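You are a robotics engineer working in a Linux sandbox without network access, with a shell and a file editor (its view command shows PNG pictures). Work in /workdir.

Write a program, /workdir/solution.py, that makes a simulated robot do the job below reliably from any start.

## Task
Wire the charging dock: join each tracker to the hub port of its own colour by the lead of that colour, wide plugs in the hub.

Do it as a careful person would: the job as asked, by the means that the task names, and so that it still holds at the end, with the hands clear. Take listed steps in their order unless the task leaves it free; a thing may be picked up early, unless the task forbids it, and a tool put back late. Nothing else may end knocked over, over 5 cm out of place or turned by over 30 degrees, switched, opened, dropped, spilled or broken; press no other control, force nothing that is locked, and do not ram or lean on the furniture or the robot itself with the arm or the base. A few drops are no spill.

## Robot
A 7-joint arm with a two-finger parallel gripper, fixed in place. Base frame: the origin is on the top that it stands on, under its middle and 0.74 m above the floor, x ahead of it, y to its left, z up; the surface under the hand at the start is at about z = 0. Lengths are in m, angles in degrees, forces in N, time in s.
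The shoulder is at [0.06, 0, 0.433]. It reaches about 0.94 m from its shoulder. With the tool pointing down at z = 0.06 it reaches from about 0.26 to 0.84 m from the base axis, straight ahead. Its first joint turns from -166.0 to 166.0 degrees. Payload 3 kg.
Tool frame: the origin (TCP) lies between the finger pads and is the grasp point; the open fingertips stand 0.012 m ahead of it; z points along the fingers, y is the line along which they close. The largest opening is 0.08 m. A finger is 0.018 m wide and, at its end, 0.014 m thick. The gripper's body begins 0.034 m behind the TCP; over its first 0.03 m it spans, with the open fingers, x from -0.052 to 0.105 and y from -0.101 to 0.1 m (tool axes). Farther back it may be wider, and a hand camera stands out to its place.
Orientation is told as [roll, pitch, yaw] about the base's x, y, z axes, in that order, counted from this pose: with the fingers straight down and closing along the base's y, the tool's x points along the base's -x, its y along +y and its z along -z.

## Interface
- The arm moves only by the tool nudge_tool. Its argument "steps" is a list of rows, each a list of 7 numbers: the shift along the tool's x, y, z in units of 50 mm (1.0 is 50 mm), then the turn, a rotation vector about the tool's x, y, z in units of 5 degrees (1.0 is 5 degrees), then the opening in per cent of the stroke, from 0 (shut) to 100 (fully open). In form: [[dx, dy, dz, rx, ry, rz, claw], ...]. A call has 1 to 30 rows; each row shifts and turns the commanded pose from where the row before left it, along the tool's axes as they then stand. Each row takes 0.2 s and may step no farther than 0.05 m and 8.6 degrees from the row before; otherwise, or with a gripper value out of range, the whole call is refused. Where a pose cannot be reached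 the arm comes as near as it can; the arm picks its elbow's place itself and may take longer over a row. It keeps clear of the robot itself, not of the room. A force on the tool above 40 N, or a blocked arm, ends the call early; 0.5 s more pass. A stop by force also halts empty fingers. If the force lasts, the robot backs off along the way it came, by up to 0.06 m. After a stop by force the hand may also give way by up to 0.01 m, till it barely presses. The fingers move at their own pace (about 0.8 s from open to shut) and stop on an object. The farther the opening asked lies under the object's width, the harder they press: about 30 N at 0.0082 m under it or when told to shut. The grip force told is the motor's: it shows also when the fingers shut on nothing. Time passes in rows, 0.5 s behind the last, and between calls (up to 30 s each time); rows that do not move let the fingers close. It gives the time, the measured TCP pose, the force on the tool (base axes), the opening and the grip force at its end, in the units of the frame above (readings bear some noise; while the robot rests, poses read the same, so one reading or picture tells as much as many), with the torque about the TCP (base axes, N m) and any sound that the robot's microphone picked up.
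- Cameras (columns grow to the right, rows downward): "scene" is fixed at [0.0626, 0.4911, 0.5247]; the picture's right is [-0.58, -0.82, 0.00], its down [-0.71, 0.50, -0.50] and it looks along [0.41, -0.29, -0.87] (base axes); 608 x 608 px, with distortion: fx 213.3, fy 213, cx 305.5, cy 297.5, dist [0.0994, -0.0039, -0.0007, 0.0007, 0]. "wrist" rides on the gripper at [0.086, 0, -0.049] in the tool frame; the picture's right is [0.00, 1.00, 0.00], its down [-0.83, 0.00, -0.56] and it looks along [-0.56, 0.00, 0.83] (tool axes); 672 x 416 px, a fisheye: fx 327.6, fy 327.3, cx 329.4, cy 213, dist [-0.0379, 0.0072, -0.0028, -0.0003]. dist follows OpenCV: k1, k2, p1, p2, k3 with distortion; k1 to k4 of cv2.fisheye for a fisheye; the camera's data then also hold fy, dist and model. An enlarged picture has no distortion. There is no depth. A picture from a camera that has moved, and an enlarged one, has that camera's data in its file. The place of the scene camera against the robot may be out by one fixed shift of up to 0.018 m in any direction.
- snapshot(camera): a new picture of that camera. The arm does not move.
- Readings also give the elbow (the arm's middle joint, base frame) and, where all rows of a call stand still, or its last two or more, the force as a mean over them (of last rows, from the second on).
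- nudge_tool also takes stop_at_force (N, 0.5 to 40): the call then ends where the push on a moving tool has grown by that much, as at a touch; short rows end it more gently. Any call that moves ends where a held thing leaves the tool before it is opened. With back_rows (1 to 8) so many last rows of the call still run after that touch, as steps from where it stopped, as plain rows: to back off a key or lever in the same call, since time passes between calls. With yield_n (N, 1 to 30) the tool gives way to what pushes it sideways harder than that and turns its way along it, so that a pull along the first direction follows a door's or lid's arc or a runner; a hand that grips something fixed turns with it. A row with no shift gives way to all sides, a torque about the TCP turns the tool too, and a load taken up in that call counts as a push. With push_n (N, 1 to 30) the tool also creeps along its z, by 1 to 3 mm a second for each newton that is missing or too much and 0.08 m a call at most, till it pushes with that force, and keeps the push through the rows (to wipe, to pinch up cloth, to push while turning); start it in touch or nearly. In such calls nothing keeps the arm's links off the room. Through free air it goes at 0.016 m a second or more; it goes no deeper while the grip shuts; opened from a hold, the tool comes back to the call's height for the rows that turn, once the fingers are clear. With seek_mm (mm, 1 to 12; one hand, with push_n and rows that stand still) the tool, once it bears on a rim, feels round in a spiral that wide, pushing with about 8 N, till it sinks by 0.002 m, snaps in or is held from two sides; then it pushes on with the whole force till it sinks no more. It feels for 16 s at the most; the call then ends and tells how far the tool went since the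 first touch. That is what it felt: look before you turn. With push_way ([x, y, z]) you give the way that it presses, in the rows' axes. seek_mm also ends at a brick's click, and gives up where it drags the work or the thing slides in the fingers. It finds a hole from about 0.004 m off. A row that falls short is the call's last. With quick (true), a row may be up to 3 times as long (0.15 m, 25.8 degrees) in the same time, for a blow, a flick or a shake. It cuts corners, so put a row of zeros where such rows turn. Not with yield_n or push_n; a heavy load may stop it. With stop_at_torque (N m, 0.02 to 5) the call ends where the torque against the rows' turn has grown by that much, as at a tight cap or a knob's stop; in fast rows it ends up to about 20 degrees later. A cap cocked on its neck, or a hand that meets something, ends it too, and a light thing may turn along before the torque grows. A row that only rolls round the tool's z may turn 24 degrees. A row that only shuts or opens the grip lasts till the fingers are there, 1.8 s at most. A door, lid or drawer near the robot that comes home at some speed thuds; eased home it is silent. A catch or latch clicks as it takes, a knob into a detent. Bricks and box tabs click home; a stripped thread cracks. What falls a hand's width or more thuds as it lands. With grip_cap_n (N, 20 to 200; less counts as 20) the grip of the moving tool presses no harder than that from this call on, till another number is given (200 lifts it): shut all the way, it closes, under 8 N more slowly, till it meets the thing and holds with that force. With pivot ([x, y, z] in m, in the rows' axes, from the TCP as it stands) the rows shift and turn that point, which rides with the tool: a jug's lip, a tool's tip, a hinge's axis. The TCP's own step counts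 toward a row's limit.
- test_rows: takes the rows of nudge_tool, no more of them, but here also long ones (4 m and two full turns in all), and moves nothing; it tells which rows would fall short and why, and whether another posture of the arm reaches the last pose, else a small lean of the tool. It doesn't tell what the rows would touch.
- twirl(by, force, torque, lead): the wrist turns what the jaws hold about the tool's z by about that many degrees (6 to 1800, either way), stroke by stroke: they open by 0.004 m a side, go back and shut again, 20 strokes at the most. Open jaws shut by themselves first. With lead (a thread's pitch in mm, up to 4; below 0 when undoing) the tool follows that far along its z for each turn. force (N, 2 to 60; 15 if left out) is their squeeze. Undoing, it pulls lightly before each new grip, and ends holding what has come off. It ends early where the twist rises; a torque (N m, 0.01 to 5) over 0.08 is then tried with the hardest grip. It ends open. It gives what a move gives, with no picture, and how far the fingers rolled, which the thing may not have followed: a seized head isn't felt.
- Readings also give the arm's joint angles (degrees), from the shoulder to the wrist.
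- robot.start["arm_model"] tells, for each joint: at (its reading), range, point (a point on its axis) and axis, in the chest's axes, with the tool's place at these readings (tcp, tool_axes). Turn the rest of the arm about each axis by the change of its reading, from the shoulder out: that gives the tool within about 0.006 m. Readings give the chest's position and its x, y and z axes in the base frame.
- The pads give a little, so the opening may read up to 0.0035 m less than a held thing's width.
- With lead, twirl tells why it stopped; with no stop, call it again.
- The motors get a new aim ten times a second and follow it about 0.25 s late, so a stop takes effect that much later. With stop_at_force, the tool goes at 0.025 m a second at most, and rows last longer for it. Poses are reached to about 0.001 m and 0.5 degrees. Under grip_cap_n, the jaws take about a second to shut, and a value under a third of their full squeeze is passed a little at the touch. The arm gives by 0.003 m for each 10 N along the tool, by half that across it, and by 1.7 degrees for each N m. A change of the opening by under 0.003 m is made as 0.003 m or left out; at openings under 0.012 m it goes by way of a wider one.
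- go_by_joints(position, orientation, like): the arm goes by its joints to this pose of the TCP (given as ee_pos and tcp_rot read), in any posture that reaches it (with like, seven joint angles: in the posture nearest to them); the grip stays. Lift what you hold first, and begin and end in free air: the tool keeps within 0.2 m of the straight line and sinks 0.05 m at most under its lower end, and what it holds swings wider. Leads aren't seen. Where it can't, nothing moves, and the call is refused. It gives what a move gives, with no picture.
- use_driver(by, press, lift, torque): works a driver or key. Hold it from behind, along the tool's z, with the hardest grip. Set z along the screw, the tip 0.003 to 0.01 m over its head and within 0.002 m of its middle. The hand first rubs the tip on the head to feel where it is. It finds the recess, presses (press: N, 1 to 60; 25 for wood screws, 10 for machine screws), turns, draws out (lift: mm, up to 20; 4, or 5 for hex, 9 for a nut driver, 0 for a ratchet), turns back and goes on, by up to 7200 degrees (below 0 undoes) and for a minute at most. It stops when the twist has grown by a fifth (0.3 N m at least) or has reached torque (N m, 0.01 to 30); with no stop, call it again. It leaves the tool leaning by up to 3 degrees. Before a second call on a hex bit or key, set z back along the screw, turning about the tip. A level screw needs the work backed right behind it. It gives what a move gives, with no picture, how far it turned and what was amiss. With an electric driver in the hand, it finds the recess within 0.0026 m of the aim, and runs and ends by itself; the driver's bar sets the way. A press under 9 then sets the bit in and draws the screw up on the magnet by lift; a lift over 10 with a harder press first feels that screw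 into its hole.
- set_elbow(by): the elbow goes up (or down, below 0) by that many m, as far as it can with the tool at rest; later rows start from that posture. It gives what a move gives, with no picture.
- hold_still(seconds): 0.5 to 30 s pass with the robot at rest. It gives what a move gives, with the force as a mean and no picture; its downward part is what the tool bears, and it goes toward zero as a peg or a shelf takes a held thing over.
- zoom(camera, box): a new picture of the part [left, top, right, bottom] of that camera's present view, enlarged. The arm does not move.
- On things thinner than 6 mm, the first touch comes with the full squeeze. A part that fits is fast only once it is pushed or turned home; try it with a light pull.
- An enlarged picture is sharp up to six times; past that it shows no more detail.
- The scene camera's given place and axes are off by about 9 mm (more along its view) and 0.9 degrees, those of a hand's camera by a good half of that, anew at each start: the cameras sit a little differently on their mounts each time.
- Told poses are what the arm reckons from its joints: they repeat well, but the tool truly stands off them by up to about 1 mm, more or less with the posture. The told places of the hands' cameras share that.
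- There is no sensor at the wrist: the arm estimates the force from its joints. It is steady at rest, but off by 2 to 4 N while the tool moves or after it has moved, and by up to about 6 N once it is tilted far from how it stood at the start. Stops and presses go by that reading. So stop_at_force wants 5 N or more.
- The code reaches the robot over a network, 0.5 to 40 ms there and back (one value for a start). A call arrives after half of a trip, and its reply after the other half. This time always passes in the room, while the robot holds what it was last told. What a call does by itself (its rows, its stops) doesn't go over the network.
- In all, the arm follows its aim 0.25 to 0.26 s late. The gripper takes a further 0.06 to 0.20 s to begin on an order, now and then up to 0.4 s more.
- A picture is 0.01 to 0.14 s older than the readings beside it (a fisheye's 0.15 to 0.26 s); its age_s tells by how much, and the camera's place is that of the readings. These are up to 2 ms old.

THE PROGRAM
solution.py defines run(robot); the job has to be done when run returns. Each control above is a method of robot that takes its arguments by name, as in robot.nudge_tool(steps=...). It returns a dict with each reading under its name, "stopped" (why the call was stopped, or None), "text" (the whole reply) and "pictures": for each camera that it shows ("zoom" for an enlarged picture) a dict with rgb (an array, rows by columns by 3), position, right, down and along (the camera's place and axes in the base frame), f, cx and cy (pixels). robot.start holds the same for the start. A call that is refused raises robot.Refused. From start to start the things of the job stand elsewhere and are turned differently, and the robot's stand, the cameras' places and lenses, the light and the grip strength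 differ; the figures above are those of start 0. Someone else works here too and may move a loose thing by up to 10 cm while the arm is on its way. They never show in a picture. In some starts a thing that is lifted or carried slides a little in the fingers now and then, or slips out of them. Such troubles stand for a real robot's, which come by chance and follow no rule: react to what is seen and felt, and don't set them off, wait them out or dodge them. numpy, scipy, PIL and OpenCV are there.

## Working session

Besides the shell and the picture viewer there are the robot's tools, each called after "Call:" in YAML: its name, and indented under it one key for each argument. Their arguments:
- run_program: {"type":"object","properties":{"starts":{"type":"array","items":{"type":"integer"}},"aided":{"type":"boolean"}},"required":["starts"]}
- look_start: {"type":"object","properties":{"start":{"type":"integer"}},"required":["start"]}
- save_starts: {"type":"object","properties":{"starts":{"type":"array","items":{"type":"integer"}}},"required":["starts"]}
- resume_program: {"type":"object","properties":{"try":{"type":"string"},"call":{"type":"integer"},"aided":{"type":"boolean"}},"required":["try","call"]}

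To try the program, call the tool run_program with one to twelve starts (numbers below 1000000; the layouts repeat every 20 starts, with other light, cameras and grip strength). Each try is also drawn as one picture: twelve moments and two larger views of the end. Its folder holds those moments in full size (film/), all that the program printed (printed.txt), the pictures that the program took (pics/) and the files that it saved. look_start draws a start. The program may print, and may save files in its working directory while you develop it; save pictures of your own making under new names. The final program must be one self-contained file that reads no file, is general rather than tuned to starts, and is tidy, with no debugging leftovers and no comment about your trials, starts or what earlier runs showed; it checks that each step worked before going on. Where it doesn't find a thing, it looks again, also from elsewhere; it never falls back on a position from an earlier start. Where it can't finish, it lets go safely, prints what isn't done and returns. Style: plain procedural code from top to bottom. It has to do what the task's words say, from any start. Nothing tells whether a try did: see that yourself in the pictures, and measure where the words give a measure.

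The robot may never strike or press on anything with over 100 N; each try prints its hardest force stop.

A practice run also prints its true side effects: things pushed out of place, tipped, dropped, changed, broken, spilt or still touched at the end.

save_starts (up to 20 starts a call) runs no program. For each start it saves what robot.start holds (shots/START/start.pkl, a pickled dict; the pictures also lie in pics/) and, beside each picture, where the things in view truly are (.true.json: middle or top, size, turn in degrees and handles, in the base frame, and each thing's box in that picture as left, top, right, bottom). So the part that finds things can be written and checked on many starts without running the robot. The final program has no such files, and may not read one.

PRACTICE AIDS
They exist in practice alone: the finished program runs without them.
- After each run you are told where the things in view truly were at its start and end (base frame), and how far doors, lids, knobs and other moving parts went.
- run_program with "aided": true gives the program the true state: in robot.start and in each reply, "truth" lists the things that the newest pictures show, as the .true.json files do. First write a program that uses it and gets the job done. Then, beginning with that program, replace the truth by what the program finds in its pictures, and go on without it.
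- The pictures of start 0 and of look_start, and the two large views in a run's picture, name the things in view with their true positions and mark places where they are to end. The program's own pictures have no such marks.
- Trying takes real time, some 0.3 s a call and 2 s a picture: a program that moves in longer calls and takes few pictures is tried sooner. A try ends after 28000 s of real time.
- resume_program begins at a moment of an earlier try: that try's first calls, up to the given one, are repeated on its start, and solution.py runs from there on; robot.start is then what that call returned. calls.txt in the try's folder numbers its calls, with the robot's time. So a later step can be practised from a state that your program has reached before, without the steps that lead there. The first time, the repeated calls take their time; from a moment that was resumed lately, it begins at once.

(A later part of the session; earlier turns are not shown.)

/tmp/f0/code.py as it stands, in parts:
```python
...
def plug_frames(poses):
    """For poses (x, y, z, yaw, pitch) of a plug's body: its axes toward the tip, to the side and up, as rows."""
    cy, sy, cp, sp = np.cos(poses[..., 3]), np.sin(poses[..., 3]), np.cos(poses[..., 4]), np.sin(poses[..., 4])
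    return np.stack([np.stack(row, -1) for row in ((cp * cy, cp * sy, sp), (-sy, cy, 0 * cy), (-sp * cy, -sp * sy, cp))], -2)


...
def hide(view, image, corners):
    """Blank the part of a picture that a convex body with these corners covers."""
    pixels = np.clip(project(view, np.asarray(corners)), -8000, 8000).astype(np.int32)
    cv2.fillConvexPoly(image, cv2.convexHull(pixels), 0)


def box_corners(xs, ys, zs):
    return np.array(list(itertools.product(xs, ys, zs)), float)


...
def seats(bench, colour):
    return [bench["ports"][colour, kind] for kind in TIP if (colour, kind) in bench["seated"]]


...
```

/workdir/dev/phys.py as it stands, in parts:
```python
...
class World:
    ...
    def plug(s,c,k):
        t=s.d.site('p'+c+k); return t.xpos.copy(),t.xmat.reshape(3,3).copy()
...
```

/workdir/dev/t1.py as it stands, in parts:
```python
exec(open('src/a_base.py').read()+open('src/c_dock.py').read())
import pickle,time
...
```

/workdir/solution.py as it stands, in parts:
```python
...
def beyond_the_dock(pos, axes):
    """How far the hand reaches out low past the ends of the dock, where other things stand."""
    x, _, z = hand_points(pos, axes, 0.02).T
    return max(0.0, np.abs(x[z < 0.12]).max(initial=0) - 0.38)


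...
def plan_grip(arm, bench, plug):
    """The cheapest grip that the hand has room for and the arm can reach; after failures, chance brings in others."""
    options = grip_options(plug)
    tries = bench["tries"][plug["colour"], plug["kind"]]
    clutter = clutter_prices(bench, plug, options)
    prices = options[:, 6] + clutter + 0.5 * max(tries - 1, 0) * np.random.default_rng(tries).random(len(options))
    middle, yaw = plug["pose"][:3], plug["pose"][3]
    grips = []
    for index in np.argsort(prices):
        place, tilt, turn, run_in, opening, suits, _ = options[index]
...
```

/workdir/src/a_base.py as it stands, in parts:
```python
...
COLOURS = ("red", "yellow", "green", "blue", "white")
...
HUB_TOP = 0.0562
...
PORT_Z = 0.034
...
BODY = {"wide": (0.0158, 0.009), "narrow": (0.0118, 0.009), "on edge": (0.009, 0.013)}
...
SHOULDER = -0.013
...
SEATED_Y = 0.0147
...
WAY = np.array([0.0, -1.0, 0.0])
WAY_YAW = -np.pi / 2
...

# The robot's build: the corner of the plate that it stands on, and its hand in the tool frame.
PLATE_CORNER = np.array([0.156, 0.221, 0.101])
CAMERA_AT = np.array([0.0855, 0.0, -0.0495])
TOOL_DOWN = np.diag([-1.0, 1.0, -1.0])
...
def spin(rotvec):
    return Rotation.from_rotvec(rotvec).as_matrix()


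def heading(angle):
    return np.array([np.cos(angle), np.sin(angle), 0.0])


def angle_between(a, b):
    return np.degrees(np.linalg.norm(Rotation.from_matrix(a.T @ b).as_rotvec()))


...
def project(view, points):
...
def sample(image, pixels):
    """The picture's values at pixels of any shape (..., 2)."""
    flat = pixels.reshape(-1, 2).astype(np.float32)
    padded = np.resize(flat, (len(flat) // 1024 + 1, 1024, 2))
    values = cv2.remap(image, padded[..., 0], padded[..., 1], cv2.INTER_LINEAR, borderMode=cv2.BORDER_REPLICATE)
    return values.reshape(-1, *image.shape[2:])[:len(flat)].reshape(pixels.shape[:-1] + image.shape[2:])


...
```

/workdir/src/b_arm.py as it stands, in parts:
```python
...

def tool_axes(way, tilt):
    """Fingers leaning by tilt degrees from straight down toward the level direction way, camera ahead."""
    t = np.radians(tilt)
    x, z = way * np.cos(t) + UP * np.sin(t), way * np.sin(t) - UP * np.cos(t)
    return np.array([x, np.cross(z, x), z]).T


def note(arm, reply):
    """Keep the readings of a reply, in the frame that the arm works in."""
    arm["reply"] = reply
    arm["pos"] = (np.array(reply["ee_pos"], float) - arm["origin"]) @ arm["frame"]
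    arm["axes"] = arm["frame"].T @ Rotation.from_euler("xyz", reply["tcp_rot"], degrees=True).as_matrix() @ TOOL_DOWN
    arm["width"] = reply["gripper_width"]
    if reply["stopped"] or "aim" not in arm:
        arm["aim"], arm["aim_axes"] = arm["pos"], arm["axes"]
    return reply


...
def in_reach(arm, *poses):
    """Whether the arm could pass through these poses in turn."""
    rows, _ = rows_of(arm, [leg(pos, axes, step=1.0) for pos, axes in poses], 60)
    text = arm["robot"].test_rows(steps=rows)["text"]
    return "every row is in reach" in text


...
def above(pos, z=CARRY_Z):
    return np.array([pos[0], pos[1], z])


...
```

View /tmp/m.png

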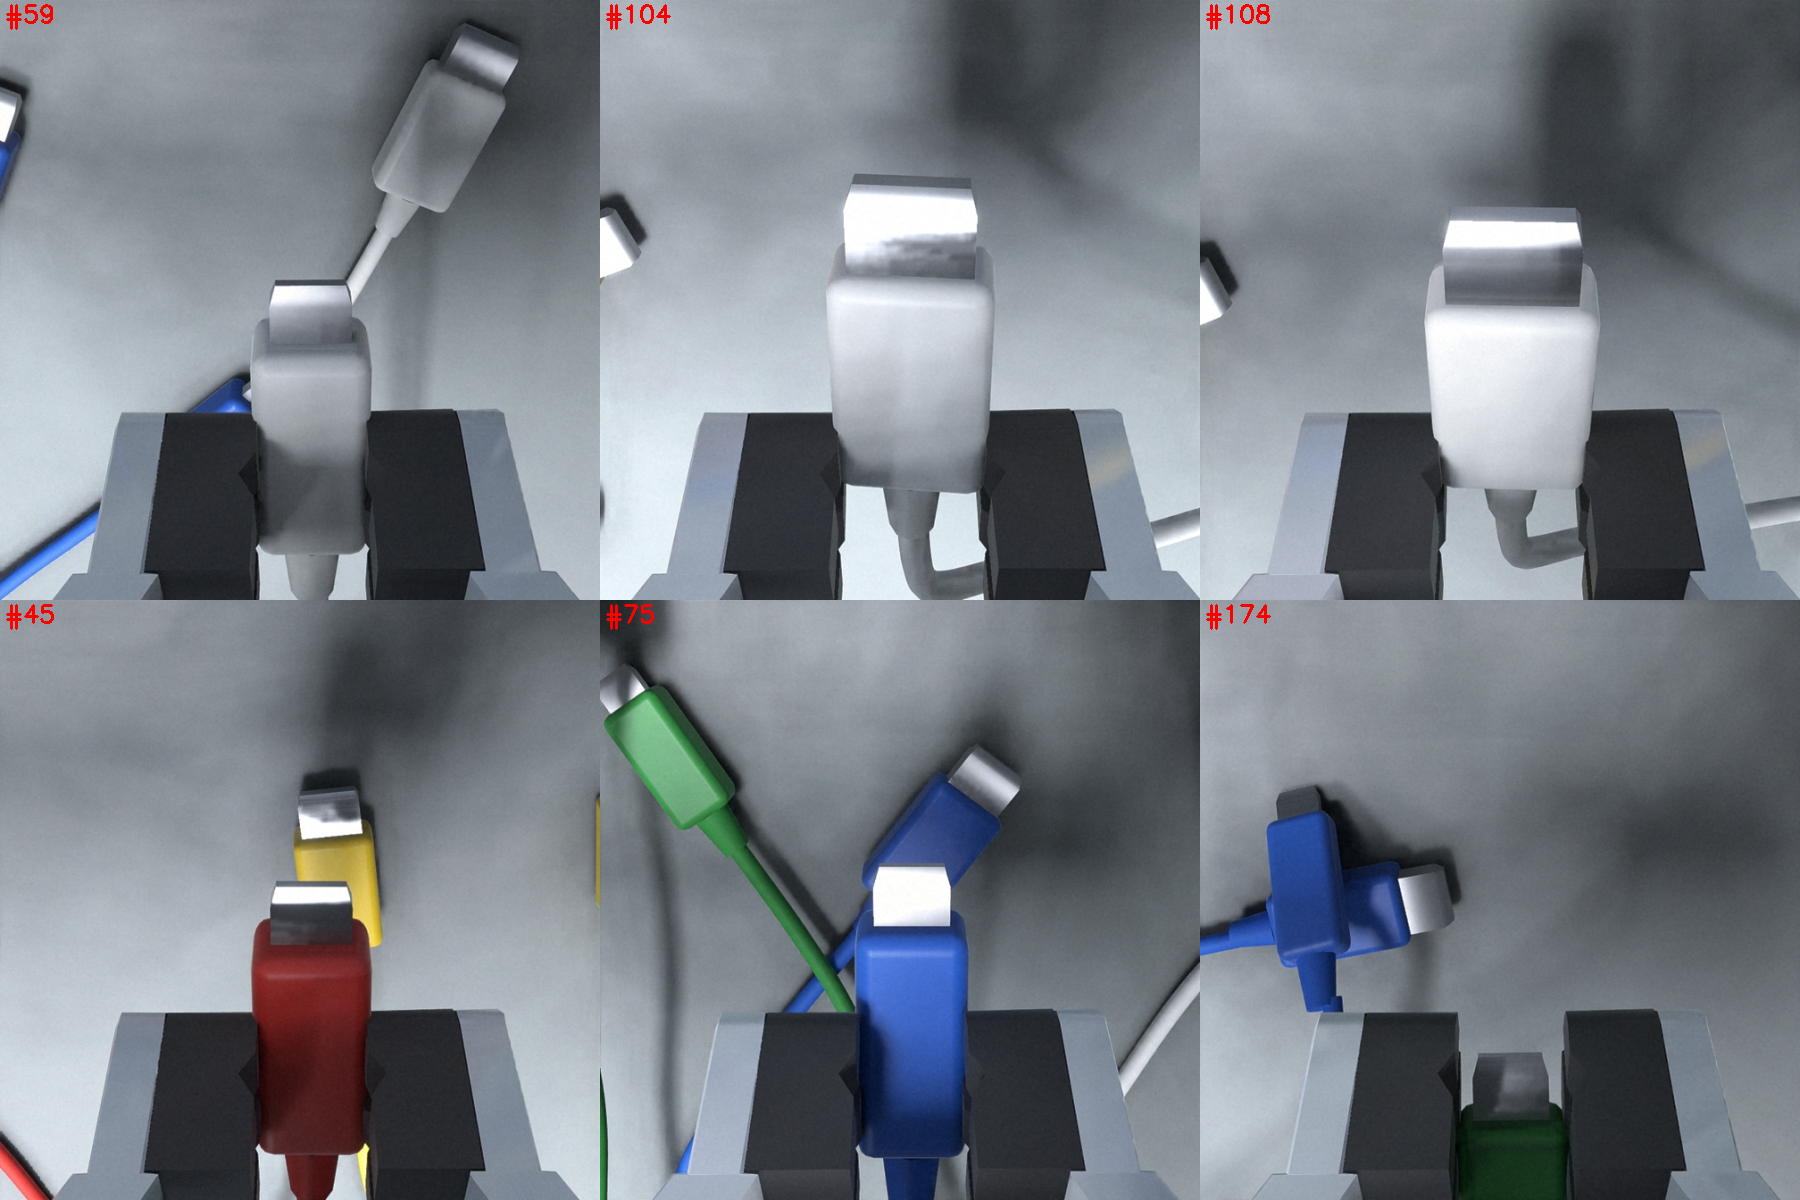

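```bash
cd /workdir; cp -r src /workdir/dev/src_013; cat > src/f_grip.py <<'E'


# ---------------------------------------------------------------- choosing a grip

def hand_points(tip, axes, opening):
    """With the fingertips' middle at tip: the lowest corners of the hand, its camera and its fingers, with a little to spare."""
    body = [(x * side, y, z) for x, z in ((0.021, -0.033), (0.03, -0.06)) for side in (-1, 1) for y in np.linspace(-0.104, 0.104, 27)]
    camera = [(x, y, z) for x, z in ((0.07, -0.056), (0.099, -0.038), (0.108, -0.055)) for y in (-0.024, 0, 0.024)]
    fingers = [(x, side * (opening / 2 + y), z) for x in (-0.01, 0, 0.01) for side in (-1, 1)
               for y, z in ((0, FINGERTIP), (0.007, FINGERTIP), (0.0155, FINGERTIP), (0.021, -0.012))]
    return np.array(body + camera + fingers) @ axes.T + tcp_of(tip, axes)


def hand_clear(arm, bench, tip, axes, opening):
    """Whether the fingertips can come straight down to this place past the dock, the seated plugs and the robot's plate."""
    points = hand_points(tip, axes, opening)
    x, y, z = points.T
    hit = (np.abs(x) < 0.305) & (((y < 0.001) & (z < HUB_TOP + 0.001)) | ((y < 0.007) & (z < 0.008)))
    for port in bench["seated"]:
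        half = np.where(y < SEATED_Y - SHOULDER, BODY[port[1]][0] / 2, 0.004)
        hit |= (np.abs(x - bench["ports"][port]) < half + 0.0005) & (y < 0.038) & (z < PORT_Z + 0.006)
    return not (hit | (points @ arm["frame"].T + arm["origin"] < PLATE_CORNER).all(1)).any()


def beyond_the_dock(tip, axes):
    """How far the hand reaches out low past the ends of the dock, where other things stand."""
    x, _, z = hand_points(tip, axes, 0.02).T
    return max(0.0, np.abs(x[z < 0.12]).max(initial=0) - 0.38)


def hanging(places):
    """The places, each at the height at which a cord from a seated plug would pass it."""
    return np.concatenate([places[..., :2], np.interp(places[..., 1:2], (0.045, 0.09, 0.16), (PORT_Z, 0.025, 0.005))], -1)


def lying(places):
    return np.concatenate([places[..., :2], np.full_like(places[..., :1], 0.004)], -1)


def follow_cord(view, layer, start, direction, level):
    """The first 9 cm of a cord that leaves start in that direction: its places, its directions, and where it is seen."""
    bends = np.array(list(itertools.product((-0.12, 0, 0.12), *[np.linspace(-28, 28, 11)] * 3)))
    turned = bends[:, :1] + np.cumsum(np.repeat(bends[:, 1:], 10, 1), 1) * 0.003
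    places = level(start[:2] + np.cumsum(np.stack([np.cos(direction + turned), np.sin(direction + turned)], -1), 1) * 0.003)
    seen = sample(cv2.GaussianBlur(layer, (0, 0), 0.001 * view["focal"] / view["centre"][2]), project(view, places))
    best = np.argmax(np.minimum(seen, 0.8).mean(1) - 0.002 * np.abs(bends[:, 1:]).sum(1) - 0.2 * np.abs(bends[:, 0]))
    return places[best], direction + turned[best], seen[best] > 0.45


def clutter_round(view, evidence, bench, plug, cord):
    """What lies and hangs round a plug and its cord: places on the bench with their weights, and places in the air."""
    colour, frame = plug["colour"], plug_frames(plug["pose"])
    along, across = np.meshgrid(np.arange(-66, 32) * 0.002, np.arange(-42, 43) * 0.002)
    places = plug["pose"][:2] + along[..., None] * frame[0, :2] + across[..., None] * frame[1, :2]
    half = BODY[plug["kind"]][0] / 2 + 0.002
    weights, in_air = np.zeros_like(along), np.zeros_like(along, bool)
    for name in COLOURS:
        layer = evidence[name] * evidence["clear"]
        if name == colour:
            hide(view, layer, box_corners((SHOULDER - 0.002, 0.025), (-half, half), (-0.004, 0.004)) @ frame + plug["pose"][:3])
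            hide(view, layer, box_corners((-0.026, SHOULDER), (-0.0055, 0.0055), (-0.002, 0.002)) @ frame + plug["pose"][:3])
            for place in cord:
                hide(view, layer, place + box_corners((-0.004, 0.004), (-0.004, 0.004), (0,)))
        elif name == "white":
            hide(view, layer, box_corners((0.011, 0.025), (-half, half), (-0.003, 0.003)) @ frame + plug["pose"][:3])
        low = sample(layer, project(view, lying(places))) > 0.55
        tied = len(seats(bench, name))
        if tied:
            in_air |= (sample(layer, project(view, hanging(places))) > 0.55) & (places[..., 1] < 0.11)
            low &= (places[..., 1] > 0.075) | (tied == 1 and name != colour)
        thick = cv2.morphologyEx(low.astype(np.uint8), cv2.MORPH_OPEN, np.ones((4, 4), np.uint8)) > 0
        weights = np.maximum(weights, np.where(thick, THICK, low * (TIED if tied else LOOSE)))
    for other in bench["plugs"]:
        if other is not plug:
            a, b = np.moveaxis((places - other["pose"][:2]) @ plug_frames(other["pose"])[:2, :2].T, -1, 0)
            weights[(np.abs(a - 0.016) < 0.006) & (np.abs(b) < 0.005)] = THICK
    known = [np.c_[np.full(40, bench["ports"][port]), np.linspace(0.005, 0.05, 40)] for port in bench["seated"]]
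    for x in seats(bench, colour):
        own, _, seen = follow_cord(view, evidence[colour], np.array([x, 0.037]), -WAY_YAW, hanging)
        known += 3 * [own[seen, :2]]
    return places[weights > 0], weights[weights > 0], np.vstack([places[in_air]] + known)


def grip_options(plug, cord, directions, seen):
    """Ways to take a plug: by its body or collar for the port, or anywhere on it or its cord to move it on the bench.

    With a run-in the fingers land that much nearer the tip and sweep back, pushing leads off the plug."""
    middle, yaw = plug["pose"][:3], plug["pose"][3]
    width = BODY["on edge" if plug["on edge"] else plug["kind"]][0]
    holds = [("body", toe - 0.009 * np.cos(np.radians(tilt)), tilt, turn, run_in, price)
             for tilt, toe, price in ((14, 0.008, 0), (7, 0.008, 0.1), (14, 0.003, 0.3), (25, 0.009, 0.05), (35, 0.009, 0.3))
             for turn in range(-30, 31, 10) for run_in in (0, 0.011, 0.021, 0.031)]
    holds += [("collar", SHOULDER - 0.0106, 7, turn, run_in, 0.5) for turn in (-8, 0, 8) for run_in in (-0.002, 0, 0.012, 0.024, 0.036, 0.048)]
    if plug["on edge"]:
        holds = []
    holds += [("any", place, tilt, turn + reverse, 0, 3 + reverse / 180 + abs(place) * 15 + tilt / 100)
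              for place in (-0.024, -0.012, 0, 0.01, 0.02) for tilt in (7, 30) for turn in range(-45, 46, 15) for reverse in (0, 180)]
    options = []
    for hold, place, tilt, turn, run_in, price in holds:
        askew = np.radians(abs((turn + 90) % 180 - 90))
        foremost = place + run_in + 0.009 + 0.02 * np.sin(askew)
        opening = (width if foremost > SHOULDER - 0.003 else 0.006) / np.cos(askew) + 0.026 * np.tan(askew) + 0.0065
        options.append({"hold": hold, "place": place, "tilt": tilt, "yaw": yaw + np.radians(turn), "opening": opening,
                        "tip": middle + heading(yaw) * place, "run-in": heading(yaw) * run_in,
                        "price": price + 4 * askew ** 2 + (0.2 + 8 * run_in if run_in > 0 else 0)})
    for index, tilt, turn in itertools.product(range(5, 28, 2), (7, 20), (0, -0.4, 0.4)):
        if seen[index - 2:index + 3].all():
            options.append({"hold": "cord", "tilt": tilt, "yaw": directions[index] + np.pi + turn, "opening": 0.0125 + 0.015 * abs(turn),
                            "tip": cord[index], "run-in": np.zeros(3), "price": 3.3 + 0.05 * index + abs(turn) + tilt / 100})
    return options


def finger_zones(places, tips, yaws, openings, margin):
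    """For each grip and place: how far ahead of the fingertips' middle it is, whether between the fingers, whether under one."""
    dx, dy = np.moveaxis(places - tips[:, None, :2], -1, 0)
    ahead = dx * np.cos(yaws) + dy * np.sin(yaws)
    out = np.abs(dy * np.cos(yaws) - dx * np.sin(yaws)) - openings / 2
    return ahead, out < margin, (out >= margin) & (out < 0.0155)


def priced_grips(options, plug, low, weights, in_air):
    """Each option with each side step, as (price, option, side step), the cheapest first.

    With a side step the fingers come down where nothing hangs and slide in under the hanging cords, which they push aside."""
    yaws, openings, prices = (np.array([[option[key]] for option in options]) for key in ("yaw", "opening", "price"))
    run_ins = np.array([option["run-in"] for option in options])
    landings = np.array([option["tip"] for option in options]) + run_ins
    ahead, between, under = finger_zones(low, landings, yaws, openings, 0.001)
    level_with = (ahead > -0.012) & (ahead < 0.01)
    swept = (between | under) & (ahead <= -0.012) & (ahead > -0.012 - np.linalg.norm(run_ins, axis=1, keepdims=True))
    in_the_way = level_with * (between + under * np.where(weights == THICK, 1, 0.06 / weights)) + 0.05 * swept
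    prices = prices[:, 0] + in_the_way @ weights
    steps = [np.zeros(3)] + [length * heading(plug["pose"][3] + turn) for length in (0.012, 0.024, 0.036) for turn in np.arange(8) * np.pi / 4]
    table = []
    for step in steps if len(in_air) else steps[:1]:
        ahead, between, under = finger_zones(in_air, landings + step, yaws, openings, 0.0035)
        caught = (np.abs(ahead) < 0.012) * (TIED * between + (0.25 if step.any() else 0.06) * under)
        table.append(prices + caught.sum(1) + 0.4 * step.any() + 15 * np.linalg.norm(step))
    table = np.array(table)
    return [(table[s, o], options[o], steps[s]) for s, o in zip(*np.unravel_index(np.argsort(table, None)[:2500], table.shape))]


def carry_axes(grip):
    """The tool's axes with the held plug level and pointing into the ports. The pads set a body square, but not a collar."""
    return tool_axes(WAY, grip["tilt"], grip["roll"] if grip["hold"] == "collar" else 0)


def seated_tip(bench, plug, grip):
    """Where the fingertips are with the plug home in its port."""
    return np.array([bench["ports"][plug["colour"], plug["kind"]], SEATED_Y - grip["place"], PORT_Z - plug["pose"][2] + grip["tip"][2]])


def fitted_in(arm, bench, plug, option, step):
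    """The option as a grip, with the least roll that lifts the hand's near end over the dock. None where there is no room."""
    side = -np.sign(np.cos(option["yaw"]))
    for roll in (0, 3) if option["hold"] == "cord" else (0, 4, 8, 11):
        height = 0.001 + 0.009 * np.sin(np.radians(option["tilt"])) + (option["opening"] / 2 + 0.014) * np.sin(np.radians(roll))
        if roll and height > 0.009:
            break
        tip = above(option["tip"], height)
        touchdown = tip + option["run-in"]
        path = [above(touchdown + step, height + 0.0105), above(touchdown, height + 0.0105)] * bool(step.any()) + [touchdown]
        grip = dict(option, tip=tip, path=path, roll=side * roll, axes=tool_axes(heading(option["yaw"]), option["tilt"], side * roll))
        if all(hand_clear(arm, bench, place, grip["axes"], grip["opening"]) for place in [tip] + path):
            held = BODY[plug["kind"]][0] if grip["hold"] == "body" else 0.005
            if grip["hold"] in ("any", "cord") or hand_clear(arm, bench, seated_tip(bench, plug, grip), carry_axes(grip), held):
                return grip
    return None


def way_out(arm, bench, plug, grip, clutter):
    """The shift that draws a gripped plug out from under whatever lies or hangs over it ahead of the fingers."""
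    along, across = ((clutter - plug["pose"][:2]) @ plug_frames(plug["pose"])[:2, :2].T).T
    over = along[(np.abs(across) < 0.011) & (along > (grip["tip"] - plug["pose"][:3]) @ heading(plug["pose"][3])) & (along < 0.025)]
    if len(over) > 2:
        back = -heading(plug["pose"][3]) * min(0.03 - over.min(), 0.06)
        for shift in (back, 0.7 * back - 0.015 * WAY, -0.025 * WAY):
            if all(hand_clear(arm, bench, grip["tip"] + share * shift, grip["axes"], 0.016) for share in (0.5, 1)):
                return shift
    return np.zeros(3)


def plan_grip(arm, bench, plug, view, evidence):
    """The cheapest grip that the hand has room for and the arm can reach; after failures, chance brings in others."""
    middle, yaw = plug["pose"][:3], plug["pose"][3]
    cord = follow_cord(view, evidence[plug["colour"]] * evidence["clear"], middle - 0.0225 * heading(yaw), yaw + np.pi, lying)
    low, weights, in_air = clutter_round(view, evidence, bench, plug, cord[0])
    options = grip_options(plug, *cord)
    tries = bench["tries"][plug["colour"], plug["kind"]]
    for option, chance in zip(options, np.random.default_rng(tries).random(len(options))):
        option["price"] += 0.6 * max(tries - 1, 0) * chance
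    grips = []
    for price, option, step in priced_grips(options, plug, low, weights, in_air):
        if price > 12 or len(grips) >= 40:
            break
        grip = fitted_in(arm, bench, plug, option, step)
        if grip:
            grips.append(dict(grip, price=price + 0.03 * abs(grip["roll"]) + 15 * beyond_the_dock(grip["path"][0], grip["axes"])))
    refused = []
    for grip in sorted(grips, key=lambda g: g["price"]):
        if any(angle_between(grip["axes"], axes) < 4 for axes in refused):
            continue
        pos = tcp_of(grip["tip"], grip["axes"])
        path = [(above(pos), grip["axes"]), (pos, grip["axes"]), (above(pos), grip["axes"])]
        if grip["hold"] in ("body", "collar"):
            home = tcp_of(seated_tip(bench, plug, grip), carry_axes(grip))
            path += [(above(home - 0.04 * WAY), carry_axes(grip)), (home, carry_axes(grip))]
        if in_reach(arm, *path):
            grip["way out"] = way_out(arm, bench, plug, grip, np.vstack([low, in_air]))
            print("grip", grip["hold"], "at %d tilt %d turn %d roll %d open %d" % ((grip["tip"] - middle) @ heading(yaw) * 1000, grip["tilt"], (np.degrees(grip["yaw"] - yaw) + 180) % 360 - 180, grip["roll"], grip["opening"] * 1000), "run-in %d" % (grip["run-in"] @ heading(yaw) * 1000), "step", ((grip["path"][0] - grip["path"][-1])[:2] * 1000).round(), "out", (grip["way out"][:2] * 1000).round(), "price %.2f" % grip["price"], "refused", len(refused))  #dbg
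            return grip
        refused.append(grip["axes"])
    return None
E
python3 - <<'E'
s=open('src/a_base.py').read()
s=s.replace('''CAMERA_AT = np''','''FINGERTIP = 0.012
CAMERA_AT = np''')
s=s.replace('''
# The robot's build''','''
# How much it matters to catch a bit of a loose cord, of a plug, or of a cord that is plugged in.
LOOSE, THICK, TIED = 0.24, 0.48, 0.6

# The robot's build''')
open('src/a_base.py','w').write(s)
s=open('src/b_arm.py').read()
s=s.replace('''def tool_axes(way, tilt):
    """Fingers leaning by tilt degrees from straight down toward the level direction way, camera ahead."""''','''def tool_axes(way, tilt, roll=0.0):
    """Fingers leaning by tilt degrees from straight down toward the level direction way, camera ahead, rolled about way."""''')
s=s.replace('''    return np.array([x, np.cross(z, x), z]).T
''','''    return spin(way * np.radians(roll)) @ np.array([x, np.cross(z, x), z]).T


def tcp_of(tip, axes):
    """The TCP's place with the fingertips' middle at tip."""
    return tip - FINGERTIP * axes[:, 2]
''')
s=s.replace('''    arm["width"] = reply["gripper_width"]
''','''    arm["width"] = reply["gripper_width"]
    arm["popped"] |= "pop" in str(reply.get("heard", ""))
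''')
open('src/b_arm.py','w').write(s)
E
python3 - <<'E'
exec(open('/workdir/src/a_base.py').read()+open('/workdir/src/b_arm.py').read())
for yaw in (0,-0.7,-2.4,np.pi):
    side=-np.sign(np.cos(yaw)); A=tool_axes(heading(yaw),7,side*10)
    e=[A@[0,s*.1,-.034] for s in (-1,1)]; print(yaw,np.round(min(e,key=lambda p:p[1]),3))
E
```

```text
0 [-0.004 -0.093  0.051]
-0.7 [-0.063 -0.068  0.051]
-2.4 [ 0.066 -0.065  0.051]
3.141592653589793 [ 0.004 -0.093  0.051]
```

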